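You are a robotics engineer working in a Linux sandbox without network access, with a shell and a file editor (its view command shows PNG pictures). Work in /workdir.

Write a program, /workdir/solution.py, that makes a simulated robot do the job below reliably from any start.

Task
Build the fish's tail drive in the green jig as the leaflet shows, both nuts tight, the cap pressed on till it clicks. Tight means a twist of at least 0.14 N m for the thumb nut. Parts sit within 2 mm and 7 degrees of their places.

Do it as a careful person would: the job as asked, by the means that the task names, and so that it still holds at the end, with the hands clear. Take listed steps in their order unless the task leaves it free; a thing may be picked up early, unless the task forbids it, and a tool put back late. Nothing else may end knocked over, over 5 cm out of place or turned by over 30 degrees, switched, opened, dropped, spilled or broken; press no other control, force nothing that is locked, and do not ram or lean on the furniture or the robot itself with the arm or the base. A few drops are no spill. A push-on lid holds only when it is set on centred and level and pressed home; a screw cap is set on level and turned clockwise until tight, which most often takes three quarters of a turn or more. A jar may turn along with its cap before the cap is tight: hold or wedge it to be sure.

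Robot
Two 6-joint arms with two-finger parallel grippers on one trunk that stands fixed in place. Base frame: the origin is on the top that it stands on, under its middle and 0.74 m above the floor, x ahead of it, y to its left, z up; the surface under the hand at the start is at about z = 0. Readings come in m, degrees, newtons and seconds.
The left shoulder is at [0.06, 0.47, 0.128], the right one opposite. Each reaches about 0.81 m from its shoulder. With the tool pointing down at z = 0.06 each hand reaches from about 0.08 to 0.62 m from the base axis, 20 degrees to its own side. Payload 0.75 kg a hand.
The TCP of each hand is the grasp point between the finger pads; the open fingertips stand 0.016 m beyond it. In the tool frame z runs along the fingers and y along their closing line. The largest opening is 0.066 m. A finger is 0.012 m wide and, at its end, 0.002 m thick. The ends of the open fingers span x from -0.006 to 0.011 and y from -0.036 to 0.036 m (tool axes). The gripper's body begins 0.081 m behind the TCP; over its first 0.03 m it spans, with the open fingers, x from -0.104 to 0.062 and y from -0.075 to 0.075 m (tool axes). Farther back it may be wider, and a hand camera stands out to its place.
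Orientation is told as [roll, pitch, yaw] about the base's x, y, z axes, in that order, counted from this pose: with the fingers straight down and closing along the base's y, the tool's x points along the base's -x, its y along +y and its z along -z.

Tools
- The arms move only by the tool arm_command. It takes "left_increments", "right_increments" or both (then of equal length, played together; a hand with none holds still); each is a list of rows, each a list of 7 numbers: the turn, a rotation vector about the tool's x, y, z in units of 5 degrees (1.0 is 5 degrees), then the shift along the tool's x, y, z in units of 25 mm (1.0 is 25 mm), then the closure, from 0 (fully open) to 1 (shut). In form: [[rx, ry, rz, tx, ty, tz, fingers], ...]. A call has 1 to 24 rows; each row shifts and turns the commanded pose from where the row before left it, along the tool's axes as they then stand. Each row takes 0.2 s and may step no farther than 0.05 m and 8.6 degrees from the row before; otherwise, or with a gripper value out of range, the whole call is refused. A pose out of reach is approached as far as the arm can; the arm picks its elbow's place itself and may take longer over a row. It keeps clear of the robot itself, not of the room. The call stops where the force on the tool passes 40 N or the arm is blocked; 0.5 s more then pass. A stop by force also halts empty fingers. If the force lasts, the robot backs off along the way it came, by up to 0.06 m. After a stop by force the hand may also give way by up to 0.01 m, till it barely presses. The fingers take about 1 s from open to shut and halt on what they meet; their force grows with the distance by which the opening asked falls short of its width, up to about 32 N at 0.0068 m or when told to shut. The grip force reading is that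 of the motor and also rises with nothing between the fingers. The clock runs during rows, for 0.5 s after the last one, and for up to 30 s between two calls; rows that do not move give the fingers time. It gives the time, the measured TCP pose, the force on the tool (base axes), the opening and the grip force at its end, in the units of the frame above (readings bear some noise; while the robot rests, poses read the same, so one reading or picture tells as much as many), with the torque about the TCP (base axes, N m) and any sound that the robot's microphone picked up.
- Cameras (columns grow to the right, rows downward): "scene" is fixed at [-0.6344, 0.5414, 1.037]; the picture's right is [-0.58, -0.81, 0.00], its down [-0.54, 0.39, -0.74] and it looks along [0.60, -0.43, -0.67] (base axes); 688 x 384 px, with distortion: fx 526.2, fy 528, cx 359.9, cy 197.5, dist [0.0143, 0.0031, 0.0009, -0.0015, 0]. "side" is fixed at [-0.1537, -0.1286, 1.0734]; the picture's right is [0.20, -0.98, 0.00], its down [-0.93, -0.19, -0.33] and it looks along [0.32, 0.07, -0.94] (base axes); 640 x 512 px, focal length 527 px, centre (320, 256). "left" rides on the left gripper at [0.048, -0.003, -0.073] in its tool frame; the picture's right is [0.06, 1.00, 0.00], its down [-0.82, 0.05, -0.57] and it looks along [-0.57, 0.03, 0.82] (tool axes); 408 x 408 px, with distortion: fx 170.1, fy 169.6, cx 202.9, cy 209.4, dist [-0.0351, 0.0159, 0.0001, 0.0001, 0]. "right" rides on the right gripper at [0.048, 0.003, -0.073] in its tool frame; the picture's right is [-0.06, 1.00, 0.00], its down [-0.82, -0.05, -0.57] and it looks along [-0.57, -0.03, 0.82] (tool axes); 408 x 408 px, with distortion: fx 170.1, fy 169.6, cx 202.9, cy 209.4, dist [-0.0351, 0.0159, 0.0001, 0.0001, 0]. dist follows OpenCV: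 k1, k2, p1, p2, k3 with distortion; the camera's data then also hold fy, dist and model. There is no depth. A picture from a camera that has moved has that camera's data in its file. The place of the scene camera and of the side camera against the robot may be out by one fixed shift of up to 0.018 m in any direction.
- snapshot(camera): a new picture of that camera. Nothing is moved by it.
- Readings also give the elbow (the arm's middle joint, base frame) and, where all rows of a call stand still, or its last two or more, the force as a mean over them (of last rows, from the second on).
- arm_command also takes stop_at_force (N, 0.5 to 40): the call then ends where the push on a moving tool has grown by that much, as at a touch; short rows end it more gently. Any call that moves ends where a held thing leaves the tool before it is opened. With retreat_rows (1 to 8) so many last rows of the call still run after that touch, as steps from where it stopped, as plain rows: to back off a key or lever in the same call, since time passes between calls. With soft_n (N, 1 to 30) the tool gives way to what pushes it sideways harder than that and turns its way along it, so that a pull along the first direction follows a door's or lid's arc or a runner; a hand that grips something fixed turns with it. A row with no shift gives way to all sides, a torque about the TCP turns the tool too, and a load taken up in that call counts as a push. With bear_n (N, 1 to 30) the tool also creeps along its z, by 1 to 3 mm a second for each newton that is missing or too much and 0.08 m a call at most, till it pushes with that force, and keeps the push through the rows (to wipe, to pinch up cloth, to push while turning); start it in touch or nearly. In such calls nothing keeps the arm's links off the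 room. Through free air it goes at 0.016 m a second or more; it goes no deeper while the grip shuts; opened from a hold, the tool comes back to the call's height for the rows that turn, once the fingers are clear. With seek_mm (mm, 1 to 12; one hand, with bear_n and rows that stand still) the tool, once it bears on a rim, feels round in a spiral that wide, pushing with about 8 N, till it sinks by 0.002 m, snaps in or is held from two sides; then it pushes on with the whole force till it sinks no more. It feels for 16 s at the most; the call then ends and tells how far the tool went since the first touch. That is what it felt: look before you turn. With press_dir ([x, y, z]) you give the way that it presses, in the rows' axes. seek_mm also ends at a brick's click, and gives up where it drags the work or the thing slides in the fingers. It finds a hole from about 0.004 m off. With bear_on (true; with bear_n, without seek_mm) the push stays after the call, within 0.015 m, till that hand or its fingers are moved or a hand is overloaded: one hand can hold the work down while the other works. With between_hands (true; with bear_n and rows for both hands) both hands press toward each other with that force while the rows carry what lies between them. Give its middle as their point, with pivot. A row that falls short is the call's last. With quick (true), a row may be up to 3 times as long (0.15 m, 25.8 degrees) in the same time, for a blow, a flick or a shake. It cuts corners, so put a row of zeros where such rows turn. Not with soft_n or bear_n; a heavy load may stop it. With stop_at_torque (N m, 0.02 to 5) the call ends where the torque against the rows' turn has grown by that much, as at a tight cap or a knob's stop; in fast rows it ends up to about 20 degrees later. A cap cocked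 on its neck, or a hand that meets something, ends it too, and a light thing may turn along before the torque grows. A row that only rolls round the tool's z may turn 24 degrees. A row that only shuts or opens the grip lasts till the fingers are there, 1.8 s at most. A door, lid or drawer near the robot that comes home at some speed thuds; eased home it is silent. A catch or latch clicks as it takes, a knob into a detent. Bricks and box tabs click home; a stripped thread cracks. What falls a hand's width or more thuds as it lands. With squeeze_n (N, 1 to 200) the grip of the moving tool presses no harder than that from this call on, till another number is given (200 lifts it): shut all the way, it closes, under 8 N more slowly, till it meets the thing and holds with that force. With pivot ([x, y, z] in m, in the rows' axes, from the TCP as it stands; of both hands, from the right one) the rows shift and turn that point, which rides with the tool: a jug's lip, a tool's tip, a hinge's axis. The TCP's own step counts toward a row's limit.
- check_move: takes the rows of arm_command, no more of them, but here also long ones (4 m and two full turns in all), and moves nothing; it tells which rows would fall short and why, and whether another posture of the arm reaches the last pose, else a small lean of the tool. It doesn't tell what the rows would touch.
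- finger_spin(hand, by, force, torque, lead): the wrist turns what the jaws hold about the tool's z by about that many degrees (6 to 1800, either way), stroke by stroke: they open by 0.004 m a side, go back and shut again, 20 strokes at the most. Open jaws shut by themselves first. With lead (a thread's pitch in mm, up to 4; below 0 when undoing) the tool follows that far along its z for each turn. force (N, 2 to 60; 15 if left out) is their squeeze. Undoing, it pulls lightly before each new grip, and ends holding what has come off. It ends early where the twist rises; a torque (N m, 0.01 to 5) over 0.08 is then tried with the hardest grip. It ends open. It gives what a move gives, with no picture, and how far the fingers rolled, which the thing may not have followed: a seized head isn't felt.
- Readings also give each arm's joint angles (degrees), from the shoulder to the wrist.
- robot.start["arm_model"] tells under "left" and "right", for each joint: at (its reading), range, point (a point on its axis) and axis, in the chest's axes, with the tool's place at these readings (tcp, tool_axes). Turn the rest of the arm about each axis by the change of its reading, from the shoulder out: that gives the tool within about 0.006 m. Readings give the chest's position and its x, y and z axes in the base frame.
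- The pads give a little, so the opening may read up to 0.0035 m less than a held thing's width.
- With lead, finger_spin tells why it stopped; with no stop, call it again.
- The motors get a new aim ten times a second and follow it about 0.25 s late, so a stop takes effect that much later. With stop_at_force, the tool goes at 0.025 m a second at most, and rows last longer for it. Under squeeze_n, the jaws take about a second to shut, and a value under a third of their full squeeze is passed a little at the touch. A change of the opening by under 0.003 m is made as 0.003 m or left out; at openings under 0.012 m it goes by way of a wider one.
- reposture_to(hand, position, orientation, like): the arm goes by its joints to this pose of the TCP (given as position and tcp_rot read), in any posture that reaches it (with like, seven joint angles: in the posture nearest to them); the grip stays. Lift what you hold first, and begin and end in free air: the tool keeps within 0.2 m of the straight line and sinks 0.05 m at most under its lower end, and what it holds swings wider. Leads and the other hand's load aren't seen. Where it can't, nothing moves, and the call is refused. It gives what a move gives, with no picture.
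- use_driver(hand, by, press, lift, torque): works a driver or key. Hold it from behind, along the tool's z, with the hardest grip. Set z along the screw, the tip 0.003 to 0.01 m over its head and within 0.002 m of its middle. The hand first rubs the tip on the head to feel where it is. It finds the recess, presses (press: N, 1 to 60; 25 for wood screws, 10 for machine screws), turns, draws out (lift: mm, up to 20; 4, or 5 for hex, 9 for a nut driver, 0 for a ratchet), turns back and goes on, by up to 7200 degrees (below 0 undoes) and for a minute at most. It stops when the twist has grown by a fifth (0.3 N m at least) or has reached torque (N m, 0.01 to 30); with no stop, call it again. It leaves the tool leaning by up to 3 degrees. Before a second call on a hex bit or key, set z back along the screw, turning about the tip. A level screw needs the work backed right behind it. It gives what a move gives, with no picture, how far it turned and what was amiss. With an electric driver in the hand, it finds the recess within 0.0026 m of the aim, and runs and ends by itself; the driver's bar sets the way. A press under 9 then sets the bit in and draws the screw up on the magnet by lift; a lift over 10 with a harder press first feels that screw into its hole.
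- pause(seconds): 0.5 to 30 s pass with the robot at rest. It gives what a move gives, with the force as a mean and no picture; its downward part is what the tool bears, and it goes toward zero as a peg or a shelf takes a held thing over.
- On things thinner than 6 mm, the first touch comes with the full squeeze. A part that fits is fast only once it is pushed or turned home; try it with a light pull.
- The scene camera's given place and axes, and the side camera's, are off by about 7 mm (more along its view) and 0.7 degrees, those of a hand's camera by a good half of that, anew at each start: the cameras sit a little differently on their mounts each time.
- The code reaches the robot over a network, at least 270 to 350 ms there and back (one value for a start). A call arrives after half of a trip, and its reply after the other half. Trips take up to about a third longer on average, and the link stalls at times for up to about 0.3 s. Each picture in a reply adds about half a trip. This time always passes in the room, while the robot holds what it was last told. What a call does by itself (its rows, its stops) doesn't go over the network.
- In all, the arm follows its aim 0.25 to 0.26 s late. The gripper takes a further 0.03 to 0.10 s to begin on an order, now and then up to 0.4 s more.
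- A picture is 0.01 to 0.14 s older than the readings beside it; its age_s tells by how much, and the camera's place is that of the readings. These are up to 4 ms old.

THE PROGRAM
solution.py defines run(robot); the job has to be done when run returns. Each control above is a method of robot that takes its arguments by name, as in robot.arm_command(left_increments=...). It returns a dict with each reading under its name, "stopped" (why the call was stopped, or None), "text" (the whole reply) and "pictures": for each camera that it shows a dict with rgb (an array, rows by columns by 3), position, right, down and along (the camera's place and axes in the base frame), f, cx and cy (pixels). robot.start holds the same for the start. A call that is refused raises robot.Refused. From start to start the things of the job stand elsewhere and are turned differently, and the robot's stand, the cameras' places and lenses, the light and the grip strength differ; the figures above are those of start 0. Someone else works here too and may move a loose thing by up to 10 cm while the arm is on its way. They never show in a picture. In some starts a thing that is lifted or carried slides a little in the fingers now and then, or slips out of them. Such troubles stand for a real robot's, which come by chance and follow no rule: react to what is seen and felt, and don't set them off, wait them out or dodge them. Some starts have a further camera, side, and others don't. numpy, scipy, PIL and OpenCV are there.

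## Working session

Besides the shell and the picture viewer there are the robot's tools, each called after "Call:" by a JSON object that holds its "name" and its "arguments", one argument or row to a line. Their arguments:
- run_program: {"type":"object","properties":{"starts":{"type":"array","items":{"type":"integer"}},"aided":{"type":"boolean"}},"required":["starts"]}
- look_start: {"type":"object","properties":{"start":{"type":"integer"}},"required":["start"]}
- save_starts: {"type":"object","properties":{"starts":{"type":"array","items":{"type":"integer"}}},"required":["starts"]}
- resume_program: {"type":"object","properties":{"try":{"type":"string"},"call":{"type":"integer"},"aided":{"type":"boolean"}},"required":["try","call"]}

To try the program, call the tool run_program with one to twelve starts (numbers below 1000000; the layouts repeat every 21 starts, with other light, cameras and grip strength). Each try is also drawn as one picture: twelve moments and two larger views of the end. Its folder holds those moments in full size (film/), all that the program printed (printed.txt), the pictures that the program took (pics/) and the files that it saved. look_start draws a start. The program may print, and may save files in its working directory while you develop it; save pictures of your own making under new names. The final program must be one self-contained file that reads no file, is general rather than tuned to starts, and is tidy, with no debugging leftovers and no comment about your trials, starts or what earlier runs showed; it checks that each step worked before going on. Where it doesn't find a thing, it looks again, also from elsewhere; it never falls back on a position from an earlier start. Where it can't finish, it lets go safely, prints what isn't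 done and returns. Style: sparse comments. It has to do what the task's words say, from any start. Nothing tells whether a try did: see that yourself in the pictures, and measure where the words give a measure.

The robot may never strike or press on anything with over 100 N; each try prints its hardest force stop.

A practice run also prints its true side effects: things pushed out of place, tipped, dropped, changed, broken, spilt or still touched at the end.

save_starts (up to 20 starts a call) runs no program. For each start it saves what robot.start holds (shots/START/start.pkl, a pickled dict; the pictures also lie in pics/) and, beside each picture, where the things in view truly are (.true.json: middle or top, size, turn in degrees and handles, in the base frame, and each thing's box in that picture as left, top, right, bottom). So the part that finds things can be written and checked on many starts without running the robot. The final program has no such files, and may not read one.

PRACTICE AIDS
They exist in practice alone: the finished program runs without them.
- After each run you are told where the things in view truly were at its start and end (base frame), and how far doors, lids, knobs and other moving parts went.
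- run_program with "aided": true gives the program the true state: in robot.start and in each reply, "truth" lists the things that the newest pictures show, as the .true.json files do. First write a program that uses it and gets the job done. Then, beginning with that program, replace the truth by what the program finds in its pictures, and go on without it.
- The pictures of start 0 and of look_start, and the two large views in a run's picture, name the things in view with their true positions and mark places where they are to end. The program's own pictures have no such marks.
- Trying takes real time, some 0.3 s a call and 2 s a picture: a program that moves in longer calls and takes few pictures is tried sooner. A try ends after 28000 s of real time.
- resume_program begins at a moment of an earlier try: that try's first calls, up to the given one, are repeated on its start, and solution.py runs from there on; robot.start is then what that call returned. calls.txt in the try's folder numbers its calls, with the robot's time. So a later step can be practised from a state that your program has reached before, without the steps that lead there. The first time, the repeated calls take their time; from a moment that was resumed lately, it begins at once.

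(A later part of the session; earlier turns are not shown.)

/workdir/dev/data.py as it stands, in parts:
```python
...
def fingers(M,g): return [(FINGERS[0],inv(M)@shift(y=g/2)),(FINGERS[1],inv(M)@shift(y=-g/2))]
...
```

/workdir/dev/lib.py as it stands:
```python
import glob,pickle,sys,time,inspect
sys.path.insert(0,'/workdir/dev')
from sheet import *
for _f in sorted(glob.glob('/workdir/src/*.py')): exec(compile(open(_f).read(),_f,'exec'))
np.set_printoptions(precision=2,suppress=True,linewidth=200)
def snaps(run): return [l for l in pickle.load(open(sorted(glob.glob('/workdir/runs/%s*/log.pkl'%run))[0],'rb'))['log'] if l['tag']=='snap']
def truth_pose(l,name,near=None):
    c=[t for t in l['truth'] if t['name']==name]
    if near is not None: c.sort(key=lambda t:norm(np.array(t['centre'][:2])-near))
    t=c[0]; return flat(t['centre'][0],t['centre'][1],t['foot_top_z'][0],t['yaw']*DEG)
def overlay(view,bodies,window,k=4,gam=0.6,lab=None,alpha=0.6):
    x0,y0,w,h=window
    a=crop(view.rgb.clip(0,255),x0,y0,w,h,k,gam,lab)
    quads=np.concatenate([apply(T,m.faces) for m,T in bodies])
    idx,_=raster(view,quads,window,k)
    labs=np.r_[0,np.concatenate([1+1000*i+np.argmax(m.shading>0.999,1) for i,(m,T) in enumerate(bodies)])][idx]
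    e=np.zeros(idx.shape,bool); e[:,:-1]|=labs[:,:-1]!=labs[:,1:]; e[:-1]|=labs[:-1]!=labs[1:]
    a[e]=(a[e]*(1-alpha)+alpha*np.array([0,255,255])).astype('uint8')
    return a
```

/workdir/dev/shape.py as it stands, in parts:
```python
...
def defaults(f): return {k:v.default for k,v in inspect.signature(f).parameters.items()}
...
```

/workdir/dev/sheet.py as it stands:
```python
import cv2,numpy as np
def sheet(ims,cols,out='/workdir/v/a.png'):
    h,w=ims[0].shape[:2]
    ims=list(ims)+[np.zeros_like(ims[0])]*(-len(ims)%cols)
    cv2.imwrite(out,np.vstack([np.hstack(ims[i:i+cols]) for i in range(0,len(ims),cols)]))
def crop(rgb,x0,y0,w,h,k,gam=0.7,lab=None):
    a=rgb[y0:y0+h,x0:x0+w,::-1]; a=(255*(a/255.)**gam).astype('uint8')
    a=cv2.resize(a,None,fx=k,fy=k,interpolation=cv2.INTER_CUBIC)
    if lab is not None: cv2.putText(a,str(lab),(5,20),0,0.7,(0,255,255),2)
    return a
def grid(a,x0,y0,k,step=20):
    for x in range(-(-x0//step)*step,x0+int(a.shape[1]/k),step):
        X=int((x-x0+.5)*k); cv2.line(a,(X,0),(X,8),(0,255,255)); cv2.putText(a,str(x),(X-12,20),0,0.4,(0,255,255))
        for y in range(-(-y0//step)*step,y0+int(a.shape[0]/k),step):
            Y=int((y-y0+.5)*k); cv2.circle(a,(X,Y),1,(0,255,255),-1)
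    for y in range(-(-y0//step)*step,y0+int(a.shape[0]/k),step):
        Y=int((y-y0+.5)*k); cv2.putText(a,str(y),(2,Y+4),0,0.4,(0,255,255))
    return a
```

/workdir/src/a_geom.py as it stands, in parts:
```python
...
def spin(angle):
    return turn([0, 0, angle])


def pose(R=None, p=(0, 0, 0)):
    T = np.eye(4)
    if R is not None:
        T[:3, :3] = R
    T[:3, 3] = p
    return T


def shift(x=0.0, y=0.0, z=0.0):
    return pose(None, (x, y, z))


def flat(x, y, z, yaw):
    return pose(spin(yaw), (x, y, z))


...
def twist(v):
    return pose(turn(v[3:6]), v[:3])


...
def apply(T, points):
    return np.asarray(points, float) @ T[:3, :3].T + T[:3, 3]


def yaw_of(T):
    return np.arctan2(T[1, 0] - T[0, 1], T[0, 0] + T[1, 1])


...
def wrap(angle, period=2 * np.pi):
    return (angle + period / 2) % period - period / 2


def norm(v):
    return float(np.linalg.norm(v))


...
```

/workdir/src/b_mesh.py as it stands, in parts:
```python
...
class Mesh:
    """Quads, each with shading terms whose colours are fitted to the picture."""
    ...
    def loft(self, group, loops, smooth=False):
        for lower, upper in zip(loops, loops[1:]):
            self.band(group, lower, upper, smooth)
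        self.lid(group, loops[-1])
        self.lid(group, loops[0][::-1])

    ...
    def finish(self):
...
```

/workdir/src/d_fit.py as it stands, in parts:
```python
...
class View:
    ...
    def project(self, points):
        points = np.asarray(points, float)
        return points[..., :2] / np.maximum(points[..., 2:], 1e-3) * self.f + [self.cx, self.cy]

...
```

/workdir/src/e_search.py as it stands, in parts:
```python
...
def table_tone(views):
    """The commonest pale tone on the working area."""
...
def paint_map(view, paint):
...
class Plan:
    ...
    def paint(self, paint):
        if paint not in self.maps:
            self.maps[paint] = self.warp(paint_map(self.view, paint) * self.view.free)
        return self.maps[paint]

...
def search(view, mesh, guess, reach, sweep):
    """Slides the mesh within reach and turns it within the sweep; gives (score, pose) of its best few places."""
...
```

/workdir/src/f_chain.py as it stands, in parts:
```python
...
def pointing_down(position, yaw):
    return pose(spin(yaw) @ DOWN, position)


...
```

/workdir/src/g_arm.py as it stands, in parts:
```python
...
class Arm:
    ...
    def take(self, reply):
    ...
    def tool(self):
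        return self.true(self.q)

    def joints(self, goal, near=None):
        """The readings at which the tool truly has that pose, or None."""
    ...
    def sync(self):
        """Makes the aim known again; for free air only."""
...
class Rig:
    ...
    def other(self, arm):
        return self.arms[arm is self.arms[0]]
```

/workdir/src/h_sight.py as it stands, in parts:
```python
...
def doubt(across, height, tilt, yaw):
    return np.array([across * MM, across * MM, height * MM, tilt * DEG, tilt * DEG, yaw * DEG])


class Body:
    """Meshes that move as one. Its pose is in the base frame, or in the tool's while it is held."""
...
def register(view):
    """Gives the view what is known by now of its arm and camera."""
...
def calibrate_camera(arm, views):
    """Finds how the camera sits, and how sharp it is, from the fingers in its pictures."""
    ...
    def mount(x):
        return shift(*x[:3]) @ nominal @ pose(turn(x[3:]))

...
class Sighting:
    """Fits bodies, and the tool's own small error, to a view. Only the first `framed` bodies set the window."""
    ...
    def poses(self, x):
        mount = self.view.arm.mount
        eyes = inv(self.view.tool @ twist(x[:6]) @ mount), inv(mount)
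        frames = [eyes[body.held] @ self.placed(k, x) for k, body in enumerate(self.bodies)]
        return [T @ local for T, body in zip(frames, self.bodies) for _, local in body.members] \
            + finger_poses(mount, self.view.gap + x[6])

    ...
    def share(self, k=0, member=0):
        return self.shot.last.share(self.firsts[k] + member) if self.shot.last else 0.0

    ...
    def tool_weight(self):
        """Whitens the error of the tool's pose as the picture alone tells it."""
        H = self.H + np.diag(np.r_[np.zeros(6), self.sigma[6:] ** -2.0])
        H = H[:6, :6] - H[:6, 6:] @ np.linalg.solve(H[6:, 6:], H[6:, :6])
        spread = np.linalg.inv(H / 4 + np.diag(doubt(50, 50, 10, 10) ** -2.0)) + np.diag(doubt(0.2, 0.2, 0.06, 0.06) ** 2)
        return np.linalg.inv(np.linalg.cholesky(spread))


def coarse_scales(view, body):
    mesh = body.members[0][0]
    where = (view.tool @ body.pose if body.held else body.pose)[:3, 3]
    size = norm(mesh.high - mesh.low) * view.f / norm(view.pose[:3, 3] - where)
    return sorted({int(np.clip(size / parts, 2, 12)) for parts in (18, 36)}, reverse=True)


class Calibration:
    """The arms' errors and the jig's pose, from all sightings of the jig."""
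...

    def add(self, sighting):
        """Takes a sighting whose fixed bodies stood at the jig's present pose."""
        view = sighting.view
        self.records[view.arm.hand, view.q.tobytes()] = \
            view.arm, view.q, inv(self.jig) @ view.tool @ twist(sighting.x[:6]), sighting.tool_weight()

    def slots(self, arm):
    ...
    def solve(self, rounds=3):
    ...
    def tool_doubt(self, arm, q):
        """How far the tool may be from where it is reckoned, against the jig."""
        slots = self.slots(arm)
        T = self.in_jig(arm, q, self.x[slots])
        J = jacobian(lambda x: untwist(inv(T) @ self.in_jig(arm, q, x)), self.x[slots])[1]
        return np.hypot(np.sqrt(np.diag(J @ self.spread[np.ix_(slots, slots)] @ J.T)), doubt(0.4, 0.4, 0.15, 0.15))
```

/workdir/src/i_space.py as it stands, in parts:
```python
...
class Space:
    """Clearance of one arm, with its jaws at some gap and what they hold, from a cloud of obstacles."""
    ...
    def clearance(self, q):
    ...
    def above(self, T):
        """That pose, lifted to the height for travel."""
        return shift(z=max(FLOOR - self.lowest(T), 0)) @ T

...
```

```bash
cd /workdir; python - <<'E'
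s=open('/workdir/src/h_sight.py').read()
s=s.replace('''    def add(self, sighting):
        """Takes a sighting whose fixed bodies stood at the jig's present pose."""
        view = sighting.view
        self.records[view.arm.hand, view.q.tobytes()] = \\
            view.arm, view.q, inv(self.jig) @ view.tool @ twist(sighting.x[:6]), sighting.tool_weight()
''','''    def add(self, sighting, jig):
        """Takes a sighting in which the jig was held fixed at that pose."""
        view = sighting.view
        self.records[view.arm.hand, view.q.tobytes()] = \\
            view.arm, view.q, inv(jig) @ view.tool @ twist(sighting.x[:6]), sighting.tool_weight()
''')
s+='''

def blobs(view, paint, height):
    """Outlines on a level at that height of the patches of one paint."""
    mask = (paint_map(view, paint) * view.free > 0.5).astype(np.uint8)
    count, labels = cv2.connectedComponents(cv2.morphologyEx(mask, cv2.MORPH_CLOSE, np.ones((3, 3), np.uint8)))
    v, u = np.nonzero(labels)
    rays = np.c_[(u - view.cx) / view.f, (v - view.cy) / view.f, np.ones(len(u))] @ view.pose[:3, :3].T
    fall = -rays[:, 2] / np.linalg.norm(rays, axis=1)
    depth = (view.pose[2, 3] - height) / np.maximum(-rays[:, 2], 1e-3)
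    spots, areas = view.pose[:2, 3] + rays[:, :2] * depth[:, None], (depth / view.f) ** 2 / np.maximum(-rays[:, 2], 1e-3)
    order = np.argsort(labels[v, u], kind='stable')
    for k in np.split(order, np.flatnonzero(np.diff(labels[v, u][order])) + 1):
        if len(k) >= 4 and fall[k].mean() > 0.5:
            yield spots[k], areas[k].sum()


def visible(view, body):
    """The part of a body that lies in the picture and is not hidden by the fingers."""
    local = apply(inv(view.pose) @ body.pose, body.members[0][0].cloud)
    u, v = view.project(local).round().clip(-1, 9999).astype(int).T
    inside = (local[:, 2] > 0.02) & (u >= 0) & (v >= 0) & (u < view.w) & (v < view.h)
    return view.free[v[inside], u[inside]].sum() / len(local)
'''
open('/workdir/src/h_sight.py','w').write(s)
E
cat > dev/parts0.py <<'E'
# dev stand-in for the frozen part meshes
exec(open('/workdir/dev/shape.py').read()); exec(open('/workdir/dev/models0.py').read())
def dims(name):
    d=pickle.load(open('/workdir/dev/dims.pkl','rb'))
    return {**defaults(globals()[name+'_mesh']),**d.get(name,{})}
def leaflet_mesh(L=210,W=96,H=265):
    m=Mesh('white'); m.loft('card',[np.array([(x,-W,0),(x,W,0),(x,1,H),(x,-1,H)]) for x in (-L,L)]); return m.finish()
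MESH={n:globals()[n+'_mesh'](**dims(n)) for n in 'jig chassis motor crown middle sector nut cap arm bridge rest stand fin leaflet'.split()}
TRUE={'drive chassis':('chassis',0),'drive motor':('motor',0),'crown gear':('crown',0),'middle gear':('middle',0),'sector gear':('sector',0),'gear bridge':('bridge',0),'fin arm':('arm',90),'tail fin':('fin',90),'thumb nut':('nut',0),'shaft cap':('cap',0),'leaflet':('leaflet',0),'fin stand':('stand',0),'bridge rest':('rest',0)}
def true_things(truth):
    out={}
    for t in truth:
        if t['name'] not in TRUE: continue
        n,a=TRUE[t['name']]
        if n=='nut' and 'nut' in out: n='nut 2'
        out[n]=flat(*t['centre'][:2],t['foot_top_z'][0],(t['yaw']+a)*DEG)
    return out
E
python - <<'E'
import pickle
d=pickle.load(open('/workdir/dev/dims.pkl','rb'))
d['crown']=dict(teeth=28,root=11.7,tip=13.6,h=5.5,top=16.5,pr=4.4,pt=5.6,bore=2.2,ph=-0.85)
d['middle']=dict(teeth=32,root=13.5,tip=15.5,h=4.2,top=15.5,pr=4.4,pt=5.6,bore=2.2,ph=1.38)
pickle.dump(d,open('/workdir/dev/dims.pkl','wb'))
E
cat > src/j_survey.py <<'E'


# ---------------------------------------------------------------- survey

# Places and headings, for the left arm, from which its half of the table is looked at.
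STATIONS = [(0.22, 0.39, -90), (0.31, 0.30, -20), (0.22, 0.24, -90), (0.09, 0.22, -175), (0.20, 0.10, -110),
            (0.28, 0.12, 20)]
HIGH = 0.24


class Table:
    """Knows where things are, and moves the arms among them."""

    def __init__(self, robot):
        self.rig = Rig(robot)
        self.arms = self.rig.arms
        self.things, self.views, self.calibration = {}, [], None

    def side(self, arm):
        return np.sign(arm.chain.base[1])

    def space(self, arm, gap=None, without=()):
        clouds = [apply(T, MESH[name.split()[0]].cloud) for name, T in self.things.items()
                  if name not in without and not (arm.load and arm.load[0] == name)]
        load = arm.load and (MESH[arm.load[0].split()[0]], arm.load[1])
        return Space(arm, clouds, arm.gap if gap is None else gap, load)

    def park(self, arm):
        home = pointing_down(arm.chain.base + [0.2, 0, 0.13], 0)
        if norm(arm.tool[:3, 3] - home[:3, 3]) > 0.03:
            self.space(arm).go(home, 0.2)

    def use(self, arm):
        self.park(self.rig.other(arm))
        return arm

    def tour(self, arm, stations):
        views = []
        for x, y, yaw in stations:
            goal = pointing_down((x, self.side(arm) * y, HIGH), self.side(arm) * yaw * DEG)
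            self.space(arm).go(goal, 0.2)
            views.append(look(arm))
        self.views += views
        return views

    def find_jig(self, view):
        mesh, best = MESH['jig'], None
        for spots, area in blobs(view, 'green', 0.01):
            if 0.005 < area < 0.025 and norm(spots.mean(0)) < 0.36:
                long = np.linalg.eigh(np.cov(spots.T))[1][:, 1]
                guess = flat(*spots.mean(0), 0, np.arctan2(long[1], long[0]))
                sighting = self.sight_jig(view, search(view, mesh, guess, 0.03, 60 * DEG)[0][1], doubt(15, 15, 3, 3))
                if sighting and (not best or sighting.share() > best.share()):
                    best = sighting
        return best

    def sight_jig(self, view, T, sigma):
        body = Body(MESH['jig'], T)
        if visible(view, body) < 0.45:
            return None
        sighting = Sighting(view, [body], tool=sigma, coarse=coarse_scales(view, body), scales=(3, 2, 1))
        return sighting if sighting.share() > 0.5 else None

    def calibrate_by(self, view):
        """Adds a view of the empty jig to the calibration."""
        known = self.calibration
        sigma = known and known.tool_doubt(view.arm, view.q)
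        if known and norm(sigma[3:]) < 1.5 * DEG:
            sighting = self.sight_jig(register(view), known.jig, 3 * sigma)
        else:
            sighting = self.find_jig(register(view))
        if sighting:
            jig = sighting.bodies[0].pose
            self.calibration = known = known or Calibration(self.arms, jig)
            known.add(sighting, jig @ flat(0, 0, 0, np.pi * (abs(wrap(yaw_of(jig) - yaw_of(known.jig))) > np.pi / 2)))
            known.solve()
            self.things['jig'] = known.jig
        return sighting

    def survey(self):
        for arm in self.arms:
            arm.sync()
            self.space(arm).go(shift(z=HIGH - arm.tool[2, 3]) @ arm.tool)
        for arm in self.arms[::-1]:
            views = self.tour(self.use(arm), STATIONS)
            calibrate_camera(arm, views[:4])
            arm.table = table_tone([register(view) for view in views])
            for view in views[::-1]:
                self.calibrate_by(view)

    def circle_jig(self, arm):
        """Close looks at the jig with the wrist turned many ways."""
        jig = self.things['jig'][:3, 3]
        toward = np.arctan2(*(jig - arm.chain.base)[1::-1])
        for angle, z in ((-140, 0.15), (-70, 0.11), (0, 0.14), (70, 0.11), (140, 0.15)):
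            yaw = toward + angle * DEG
            goal = pointing_down(jig + spin(yaw) @ [0.01, 0, z], yaw)
            q, space = arm.joints(goal), self.space(arm)
            if q is not None and space.clearance(q) > 0.025:
                space.go(goal)
                self.views.append(look(arm))
                self.calibrate_by(self.views[-1])
E
cat > dev/harness.py <<'E'
# dev logging around the real code
exec(open('/workdir/dev/lib.py').read()); exec(open('/workdir/dev/parts0.py').read())
U=np.r_[[1e3]*3,[1/DEG]*3]
LOG=[]; NOTE=['']; CALLS=[0]
class Spy:
    def __init__(s,robot): s.r=robot; s.start=robot.start; s.Refused=robot.Refused; s.truth=robot.start.get('truth'); s.time=robot.start['time']
    def __getattr__(s,name):
        f=getattr(s.r,name)
        def call(**kw):
            CALLS[0]+=1
            r=f(**kw)
            if name=='snapshot': s.picture=r['pictures'][kw['camera']]; s.truth=r.get('truth') or s.truth
            s.time=r.get('time',s.time)
            return r
        return call
_look=look
def look(arm):
    v=_look(arm); r=arm.rig.robot; v.n=len(LOG)
    LOG.append(dict(pic=r.picture,hand=arm.hand,q=arm.q,gap=arm.gap,truth=r.truth,note=NOTE[0],call=CALLS[0],load=arm.load)); return v
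def draw(s,name=None,k=2):
    v=s.view; a=overlay(v,list(zip(s.meshes,s.poses(s.x))),(0,0,408,408),k,0.7,'%d %s'%(v.n,NOTE[0]),0.45)
    cv2.imwrite(name or 'ov_%03d.jpg'%v.n,a)
def dump(job):
    pickle.dump(dict(log=LOG,start=job.rig.robot.start,arms={a.hand:dict(errors=a.errors,mount=a.mount,blur=a.blur,table=a.table) for a in job.arms},things=job.things),open('log.pkl','wb'))
def save_state(job,name):
    c=job.calibration
    st=dict(arms=[{k:v for k,v in vars(a).items() if k!='rig'} for a in job.arms],
            job={k:v for k,v in vars(job).items() if k not in('rig','arms','views','calibration')},
            cal={**{k:v for k,v in vars(c).items() if k not in('arms','records')},'records':{k:(v[0].hand,*v[1:]) for k,v in c.records.items()}})
    for a in st['arms']: a['chain']=vars(a['chain'])
    pickle.dump(st,open('state_%s.pkl'%name,'wb')); print('STATE',name,'call',CALLS[0],'t=%.0f'%job.rig.robot.time)
def load_state(job,path):
    st=pickle.load(open(path,'rb'))
    for a,d in zip(job.arms,st['arms']):
        d=dict(d); vars(a.chain).update(d.pop('chain')); vars(a).update(d); a.take(job.rig.robot.start)
    vars(job).update(st['job']); c=job.calibration=Calibration(job.arms,st['cal']['first']); vars(c).update(st['cal'])
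    c.records={k:(job.arms[v[0]=='right'],*v[1:]) for k,v in c.records.items()}
E
cat > solution.py <<'E'
exec(open('/workdir/dev/harness.py').read())
def run(robot):
    job=Table(Spy(robot)); _c=job.calibrate_by
    def cal(view):
        t=time.process_time(); s=_c(view); c=job.calibration
        print(view.n,view.arm.hand,s and ('%.2f'%s.share(),s.x[:6]*U),c and c.tool_doubt(view.arm,view.q)*U,c and c.jig[:2,3]*1e3,'%.1fs'%(time.process_time()-t))
        if s: draw(s)
        return s
    job.calibrate_by=cal
    try:
        job.survey()
        job.things.update(true_things(robot.start['truth']))
        for a in job.arms[::-1]:
            job.circle_jig(job.use(a))
        for a in job.arms: print(a.hand,a.errors[:12]/DEG,a.errors[12:]*U,a.blur,a.mount[:3,3]*1e3)
        save_state(job,'cal')
        for a,names in zip(job.arms,(['chassis','crown','motor','middle','sector'],['nut','arm','nut 2','cap','bridge'])):
            job.use(a)
            for n in names:
                NOTE[0]=n; T=job.things[n]; p=T[:3,3]; toward=np.arctan2(*(p-a.chain.base)[1::-1]); top=MESH[n.split()[0]].high[2]+p[2]
                big=n in('chassis','bridge','arm')
                for ang,z,back in ((-120,.025,0),(-60,.04,.04),(0,.025,0),(60,.06,-.03),(120,.03,.02)):
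                    yaw=toward+ang*DEG; g=pointing_down(np.r_[p[:2],top]+spin(yaw)@[-back,0,z+.03*big],yaw)
                    q=a.joints(g); sp=job.space(a)
                    if q is None or min(sp.clearance(q),sp.clearance(a.joints(sp.above(g))))<.008: print('skip',n,ang); continue
                    try: sp.go(g); look(a)
                    except Trouble as e: print(n,ang,e)
    finally: dump(job)
E
```

```text
(no output)
```

Call:
{"name": "run_program", "arguments": {
  "starts": [4],
  "aided": true
}}

```text
start 4: the program crashed; ended at 146 s after 55 calls; force stops 0; side effects: none; picture: runs/014_start4/film.png
truly, at the start (base frame, m): drive chassis middle [0.125, 0.258, 0.024], turned -125.0 degrees; drive motor middle [0.349, 0.408, 0.008], turned 70.0 degrees; crown gear middle [0.225, 0.255, 0.008], turned 63.0 degrees; middle gear middle [0.216, 0.433, 0.008], turned 66.0 degrees; sector gear middle [0.338, 0.046, 0.017], turned -20.0 degrees; gear bridge middle [0.03, -0.198, 0.015], turned -123.0 degrees; fin arm middle [0.247, -0.109, 0.011], turned 71.0 degrees; tail fin middle [0.19, -0.265, 0.095], turned 29.0 degrees; thumb nut middle [0.254, 0.013, 0.008], turned -12.0 degrees; thumb nut middle [0.33, -0.194, 0.008], turned -132.0 degrees; shaft cap middle [0.068, -0.343, 0.007], turned 45.0 degrees; leaflet middle [0.494, 0.081, 0.133], turned -95.0 degrees; fin stand middle [0.19, -0.265, 0.012], turned -61.0 degrees; bridge rest middle [0.029, -0.2, 0.006], turned -123.0 degrees
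truly, at the end (base frame, m): drive chassis middle [0.125, 0.258, 0.024], turned -125.0 degrees; drive motor middle [0.349, 0.408, 0.008], turned 70.0 degrees; crown gear middle [0.225, 0.255, 0.008], turned 63.0 degrees; middle gear middle [0.216, 0.433, 0.008], turned 66.0 degrees; sector gear middle [0.338, 0.046, 0.017], turned -20.0 degrees; gear bridge middle [0.03, -0.198, 0.015], turned -123.0 degrees; fin arm middle [0.247, -0.109, 0.011], turned 71.0 degrees; tail fin middle [0.19, -0.265, 0.095], turned 29.0 degrees; thumb nut middle [0.254, 0.013, 0.008], turned -12.0 degrees; thumb nut middle [0.33, -0.194, 0.008], turned -132.0 degrees; shaft cap middle [0.068, -0.343, 0.007], turned 45.0 degrees; leaflet middle [0.494, 0.081, 0.133], turned -95.0 degrees; fin stand middle [0.19, -0.265, 0.012], turned -61.0 degrees; bridge rest middle [0.029, -0.2, 0.006], turned -123.0 degrees
.45,  0.04, -0.25])) [1.9  1.98 1.09 0.52 0.48 0.19] [171.39  41.87] 0.2s
9 left ('0.72', array([ 4.8 ,  2.49,  0.9 ,  0.79, -0.51,  0.11])) [1.32 0.91 1.28 0.26 0.35 0.17] [170.22  43.88] 0.3s
8 left ('0.75', array([-0.82, -2.19,  0.8 , -0.04, -0.49, -0.17])) [0.78 0.92 0.83 0.23 0.22 0.17] [169.1   46.19] 0.2s
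7 left ('0.84', array([ 3.79,  0.66,  0.46,  0.38, -0.55, -0.16])) [0.92 0.82 0.71 0.21 0.21 0.16] [169.32  47.71] 0.3s
6 left ('0.80', array([-2.11, -1.53,  1.35, -0.33, -0.09, -0.01])) [0.68 0.91 1.08 0.2  0.2  0.16] [169.02  48.11] 0.2s
12 right ('0.72', array([-1.62,  1.11, -0.92,  0.46, -0.6 ,  0.15])) [0.75 0.72 0.53 0.26 0.28 0.17] [169.85  48.4 ] 0.4s
13 right ('0.80', array([-1.04, -0.61, -0.28, -0.16,  0.34,  0.12])) [0.55 0.51 0.44 0.19 0.22 0.16] [169.9   48.37] 0.4s
14 right ('0.73', array([ 0.83, -0.11, -0.01,  0.01, -0.31,  0.  ])) [0.51 0.52 0.43 0.18 0.19 0.16] [169.93  48.56] 0.4s
15 right ('0.64', array([ 0.53,  0.15,  0.11,  0.15, -0.43, -0.01])) [0.5  0.5  0.42 0.18 0.18 0.16] [169.92  48.77] 0.6s
16 right ('0.66', array([ 0.98, -0.35, -0.01, -0.21, -0.18,  0.08])) [0.5  0.53 0.42 0.2  0.18 0.16] [170.08  48.65] 0.5s
17 left ('0.69', array([-1.1 ,  0.13, -0.68,  0.14,  0.14, -0.07])) [0.57 0.66 0.48 0.22 0.19 0.16] [170.03  48.89] 0.5s
18 left ('0.62', array([ 0.41, -1.44, -0.56, -0.63,  0.04, -0.07])) [0.53 0.5  0.46 0.18 0.18 0.16] [169.91  49.02] 0.6s
19 left ('0.71', array([ 0.87, -0.26,  0.06, -0.13, -0.27, -0.08])) [0.52 0.52 0.44 0.17 0.18 0.16] [169.95  48.97] 0.5s
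20 left ('0.81', array([ 0.18,  0.19, -0.  ,  0.13, -0.24, -0.04])) [0.5  0.51 0.42 0.18 0.18 0.15] [170.06  48.93] 0.5s
21 left ('0.70', array([ 1.  ,  0.3 ,  0.05,  0.11, -0.43, -0.06])) [0.51 0.51 0.42 0.19 0.19 0.15] [170.06  49.05] 0.5s
left [-0.29  0.31 -0.03  1.23 -2.04  3.85  0.   -0.01  0.07  0.01 -0.1   0.  ] [ 0.02  0.19 -0.7   0.09 -0.1  -0.02] 0.5 [ 46.26  -0.27 -75.64]
right [ 1.04  1.14 -0.73 -3.67 -0.74 -1.38  0.   -0.07 -0.05  0.09 -0.02  0.  ] [-0.22  0.19 -0.03 -0.03  0.03 -0.01] 0.5 [ 45.43   2.58 -71.78]
Traceback (most recent call last):
  File "solution.py", line 16, in run
    save_state(job,'cal')
    ~~~~~~~~~~^^^^^^^^^^^
  File "<string>", line 31, in save_state
AttributeError: Can't get local object 'run.<locals>.cal'
```

```bash
cd /workdir; sed -i "s/if k not in('rig','arms','views','calibration')}/if k not in('rig','arms','views','calibration') and not callable(v)}/" dev/harness.py; head -12 runs/014_start4/printed.txt
```

```text
5 right None None None 0.0s
4 right ('0.74', array([-6.07, 10.75,  7.72,  3.1 ,  0.33, -0.35])) [1.57 3.35 2.27 0.81 0.5  0.25] [174.66  54.06] 0.2s
3 right ('0.78', array([ 0.59, -5.08, -2.41, -0.43,  0.76, -0.24])) [2.21 1.28 2.18 0.38 0.5  0.22] [178.94  45.22] 0.2s
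2 right ('0.83', array([-2.38,  2.31,  6.94, -0.1 , -0.4 ,  0.01])) [0.74 1.29 1.31 0.28 0.24 0.19] [177.62  41.25] 0.1s
1 right None [1.68 1.33 1.24 0.34 0.33 0.19] [177.62  41.25] 0.0s
0 right ('0.87', array([-4.35,  0.05,  5.12, -0.36, -0.25, -0.01])) [1.2  1.51 1.57 0.27 0.21 0.19] [177.15  40.22] 0.1s
11 left ('0.70', array([-1.93, 16.81,  0.82,  2.42, -0.15, -2.81])) [3.1  2.75 1.76 0.64 0.79 0.21] [174.35  41.2 ] 0.3s
10 left ('0.65', array([ 2.27,  1.61,  2.1 ,  0.45,  0.04, -0.25])) [1.9  1.98 1.09 0.52 0.48 0.19] [171.39  41.87] 0.2s
9 left ('0.72', array([ 4.8 ,  2.49,  0.9 ,  0.79, -0.51,  0.11])) [1.32 0.91 1.28 0.26 0.35 0.17] [170.22  43.88] 0.3s
8 left ('0.75', array([-0.82, -2.19,  0.8 , -0.04, -0.49, -0.17])) [0.78 0.92 0.83 0.23 0.22 0.17] [169.1   46.19] 0.2s
7 left ('0.84', array([ 3.79,  0.66,  0.46,  0.38, -0.55, -0.16])) [0.92 0.82 0.71 0.21 0.21 0.16] [169.32  47.71] 0.3s
6 left ('0.80', array([-2.11, -1.53,  1.35, -0.33, -0.09, -0.01])) [0.68 0.91 1.08 0.2  0.2  0.16] [169.02  48.11] 0.2s
```

Call:
{"name": "run_program", "arguments": {
  "starts": [46],
  "aided": true
}}

```text
start 46: the program ran to its end; ended at 568 s after 221 calls; force stops 0; side effects: none; picture: runs/015_start46/film.png
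truly, at the start (base frame, m): drive chassis middle [0.125, 0.258, 0.024], turned -125.0 degrees; drive motor middle [0.349, 0.408, 0.008], turned 70.0 degrees; crown gear middle [0.225, 0.255, 0.008], turned 63.0 degrees; middle gear middle [0.216, 0.433, 0.008], turned 66.0 degrees; sector gear middle [0.338, 0.046, 0.017], turned -20.0 degrees; gear bridge middle [0.03, -0.198, 0.015], turned -123.0 degrees; fin arm middle [0.247, -0.109, 0.011], turned 71.0 degrees; tail fin middle [0.19, -0.265, 0.095], turned 29.0 degrees; thumb nut middle [0.254, 0.013, 0.008], turned -12.0 degrees; thumb nut middle [0.33, -0.194, 0.008], turned -132.0 degrees; shaft cap middle [0.068, -0.343, 0.007], turned 45.0 degrees; leaflet middle [0.494, 0.081, 0.133], turned -95.0 degrees; fin stand middle [0.19, -0.265, 0.012], turned -61.0 degrees; bridge rest middle [0.029, -0.2, 0.006], turned -123.0 degrees
truly, at the end (base frame, m): drive chassis middle [0.125, 0.258, 0.024], turned -125.0 degrees; drive motor middle [0.349, 0.408, 0.008], turned 70.0 degrees; crown gear middle [0.225, 0.255, 0.008], turned 63.0 degrees; middle gear middle [0.216, 0.433, 0.008], turned 66.0 degrees; sector gear middle [0.338, 0.046, 0.017], turned -20.0 degrees; gear bridge middle [0.03, -0.198, 0.015], turned -123.0 degrees; fin arm middle [0.247, -0.109, 0.011], turned 71.0 degrees; tail fin middle [0.19, -0.265, 0.095], turned 29.0 degrees; thumb nut middle [0.254, 0.013, 0.008], turned -12.0 degrees; thumb nut middle [0.33, -0.194, 0.008], turned -132.0 degrees; shaft cap middle [0.068, -0.343, 0.007], turned 45.0 degrees; bridge rest middle [0.029, -0.2, 0.006], turned -123.0 degrees; fin stand middle [0.19, -0.265, 0.012], turned -61.0 degrees
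4.24  41.3 ] 0.3s
10 left ('0.67', array([ 0.36,  0.41,  0.42,  0.07,  0.34, -0.18])) [2.04 2.03 1.17 0.54 0.51 0.19] [172.43  41.73] 0.3s
9 left ('0.71', array([ 5.29,  2.36,  1.85,  0.79, -0.51,  0.  ])) [1.42 1.01 1.4  0.28 0.37 0.17] [170.85  43.9 ] 0.3s
8 left ('0.73', array([-1.23, -1.15,  0.92,  0.24, -0.58, -0.14])) [0.87 0.98 0.9  0.24 0.24 0.17] [169.19  46.23] 0.2s
7 left ('0.85', array([ 2.93, -0.02,  0.37,  0.32, -0.49,  0.02])) [0.98 0.86 0.77 0.22 0.22 0.17] [169.26  47.9 ] 0.3s
6 left ('0.83', array([-1.83, -1.38,  2.01, -0.36, -0.09, -0.1 ])) [0.72 0.98 1.17 0.22 0.21 0.17] [168.94  47.95] 0.3s
12 right ('0.68', array([-0.36, -0.05, -0.94,  0.13, -1.12,  0.15])) [0.77 0.73 0.55 0.26 0.28 0.18] [169.79  48.31] 0.4s
13 right ('0.84', array([-0.57, -0.62, -0.02, -0.  ,  0.31,  0.14])) [0.55 0.52 0.44 0.19 0.23 0.16] [169.96  48.41] 0.6s
14 right ('0.75', array([ 1.13,  0.04,  0.03,  0.05, -0.6 , -0.03])) [0.52 0.53 0.43 0.19 0.19 0.16] [169.95  48.39] 0.4s
15 right ('0.65', array([ 0.4 , -0.1 , -0.09,  0.07, -0.36, -0.04])) [0.5  0.5  0.42 0.19 0.18 0.16] [169.96  48.5 ] 0.5s
16 right ('0.65', array([ 0.04,  0.78, -0.26, -0.23, -0.39,  0.09])) [0.51 0.55 0.42 0.21 0.18 0.16] [170.01  48.56] 0.5s
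17 left ('0.69', array([-0.41, -0.5 , -1.07,  0.1 ,  0.05, -0.16])) [0.6  0.72 0.52 0.23 0.2  0.16] [170.03  48.78] 0.5s
18 left ('0.65', array([ 0.35, -1.47, -0.59, -0.65, -0.01, -0.1 ])) [0.54 0.51 0.46 0.18 0.18 0.16] [169.96  48.86] 0.6s
19 left ('0.72', array([ 0.94, -0.48,  0.15, -0.15, -0.46, -0.14])) [0.54 0.54 0.44 0.18 0.19 0.16] [170.15  48.82] 0.4s
20 left ('0.79', array([ 0.4 ,  0.46, -0.23, -0.01, -0.29,  0.05])) [0.51 0.53 0.43 0.19 0.19 0.16] [170.09  49.02] 0.5s
21 left ('0.66', array([ 1.44,  0.11,  0.11,  0.13, -0.51, -0.04])) [0.53 0.53 0.42 0.2  0.2  0.16] [170.13  49.05] 0.5s
left [-0.3   0.26  0.13  1.23 -1.98  3.88  0.   -0.01  0.01 -0.06 -0.04  0.  ] [-0.04  0.13 -0.68  0.08 -0.13 -0.02] 0.75 [ 46.81  -2.84 -75.09]
right [ 1.1   0.94 -0.66 -3.79 -0.76 -1.35  0.   -0.06 -0.04  0.05  0.01  0.  ] [-0.12  0.17 -0.14 -0.16 -0.17 -0.01] 0.75 [ 48.82   5.32 -74.46]
STATE cal call 55 t=150
middle -120 the left arm stopped: left hand out of reach, approached as far as the arm can
skip middle -60
middle 120 the left arm stopped: left hand out of reach, approached as far as the arm can
skip sector 60
skip cap -120
skip cap -60
skip cap 0
cap 60 the right arm stopped: right hand out of reach, approached as far as the arm can
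skip cap 120
```

```bash
cd /workdir; ls; ls src dev runs; wc -l src/*.py dev/*.py; cat solution.py
```

```text
dev
pics
runs
shots
solution.py
src
start0
tab.py
v
dev:
__pycache__
an1.py
an2.py
an3.py
c1.py
c2.py
cache_004.pkl
cache_007.pkl
cache_008_start1.pkl
cache_011_start25.pkl
cache_011_start4.pkl
cache_011_start46.pkl
cal_011_start25.pkl
cal_011_start4.pkl
cal_011_start46.pkl
crops.py
data.py
dims.pkl
f_chassis.py
f_jig.py
f_small.py
finger.pkl
finger2.pkl
g1.py
harness.py
kin.py
lib.py
models0.py
mounts.pkl
p1.py
p2.py
p3.py
p4.py
p5.py
p6.py
p7.py
parts0.py
plot.py
shape.py
sheet.py
t1.py
t10.py
t11.py
t2.py
t3.py
t4.py
t5.py
t6.py
t7.py
t8.py
t9.py
x0.py

runs:
003_start2
004_start4
005_start4
006_start4
007_start4
008_start1
008_start15
009_start4
010_start25
010_start4
011_start25
011_start4
011_start46
012_start4
013_start4
014_start4
015_start46

src:
a_geom.py
b_mesh.py
c_parts.py
d_fit.py
e_search.py
f_chain.py
g_arm.py
h_sight.py
i_space.py
j_survey.py
    83 src/a_geom.py
   107 src/b_mesh.py
    18 src/c_parts.py
   245 src/d_fit.py
   136 src/e_search.py
    76 src/f_chain.py
   197 src/g_arm.py
   190 src/h_sight.py
   137 src/i_space.py
   102 src/j_survey.py
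    18 dev/an1.py
    12 dev/an2.py
    16 dev/an3.py
    17 dev/c1.py
    40 dev/c2.py
     9 dev/crops.py
    46 dev/data.py
     8 dev/f_chassis.py
    11 dev/f_jig.py
    16 dev/f_small.py
    12 dev/g1.py
    37 dev/harness.py
    31 dev/kin.py
    19 dev/lib.py
    96 dev/models0.py
    17 dev/p1.py
     9 dev/p2.py
    17 dev/p3.py
     8 dev/p4.py
    25 dev/p5.py
    26 dev/p6.py
     4 dev/p7.py
    17 dev/parts0.py
    14 dev/plot.py
    54 dev/shape.py
    18 dev/sheet.py
    11 dev/t1.py
    13 dev/t10.py
     7 dev/t11.py
    11 dev/t2.py
     4 dev/t3.py
    31 dev/t4.py
    22 dev/t5.py
    14 dev/t6.py
    27 dev/t7.py
    13 dev/t8.py
    18 dev/t9.py
    34 dev/x0.py
  2093 total
exec(open('/workdir/dev/harness.py').read())
def run(robot):
    job=Table(Spy(robot)); _c=job.calibrate_by
    def cal(view):
        t=time.process_time(); s=_c(view); c=job.calibration
        print(view.n,view.arm.hand,s and ('%.2f'%s.share(),s.x[:6]*U),c and c.tool_doubt(view.arm,view.q)*U,c and c.jig[:2,3]*1e3,'%.1fs'%(time.process_time()-t))
        if s: draw(s)
        return s
    job.calibrate_by=cal
    try:
        job.survey()
        job.things.update(true_things(robot.start['truth']))
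        for a in job.arms[::-1]:
            job.circle_jig(job.use(a))
        for a in job.arms: print(a.hand,a.errors[:12]/DEG,a.errors[12:]*U,a.blur,a.mount[:3,3]*1e3)
        save_state(job,'cal')
        for a,names in zip(job.arms,(['chassis','crown','motor','middle','sector'],['nut','arm','nut 2','cap','bridge'])):
            job.use(a)
            for n in names:
                NOTE[0]=n; T=job.things[n]; p=T[:3,3]; toward=np.arctan2(*(p-a.chain.base)[1::-1]); top=MESH[n.split()[0]].high[2]+p[2]
                big=n in('chassis','bridge','arm')
                for ang,z,back in ((-120,.025,0),(-60,.04,.04),(0,.025,0),(60,.06,-.03),(120,.03,.02)):
                    yaw=toward+ang*DEG; g=pointing_down(np.r_[p[:2],top]+spin(yaw)@[-back,0,z+.03*big],yaw)
                    q=a.joints(g); sp=job.space(a)
                    if q is None or min(sp.clearance(q),sp.clearance(a.joints(sp.above(g))))<.008: print('skip',n,ang); continue
                    try: sp.go(g); look(a)
                    except Trouble as e: print(n,ang,e)
    finally: dump(job)
```

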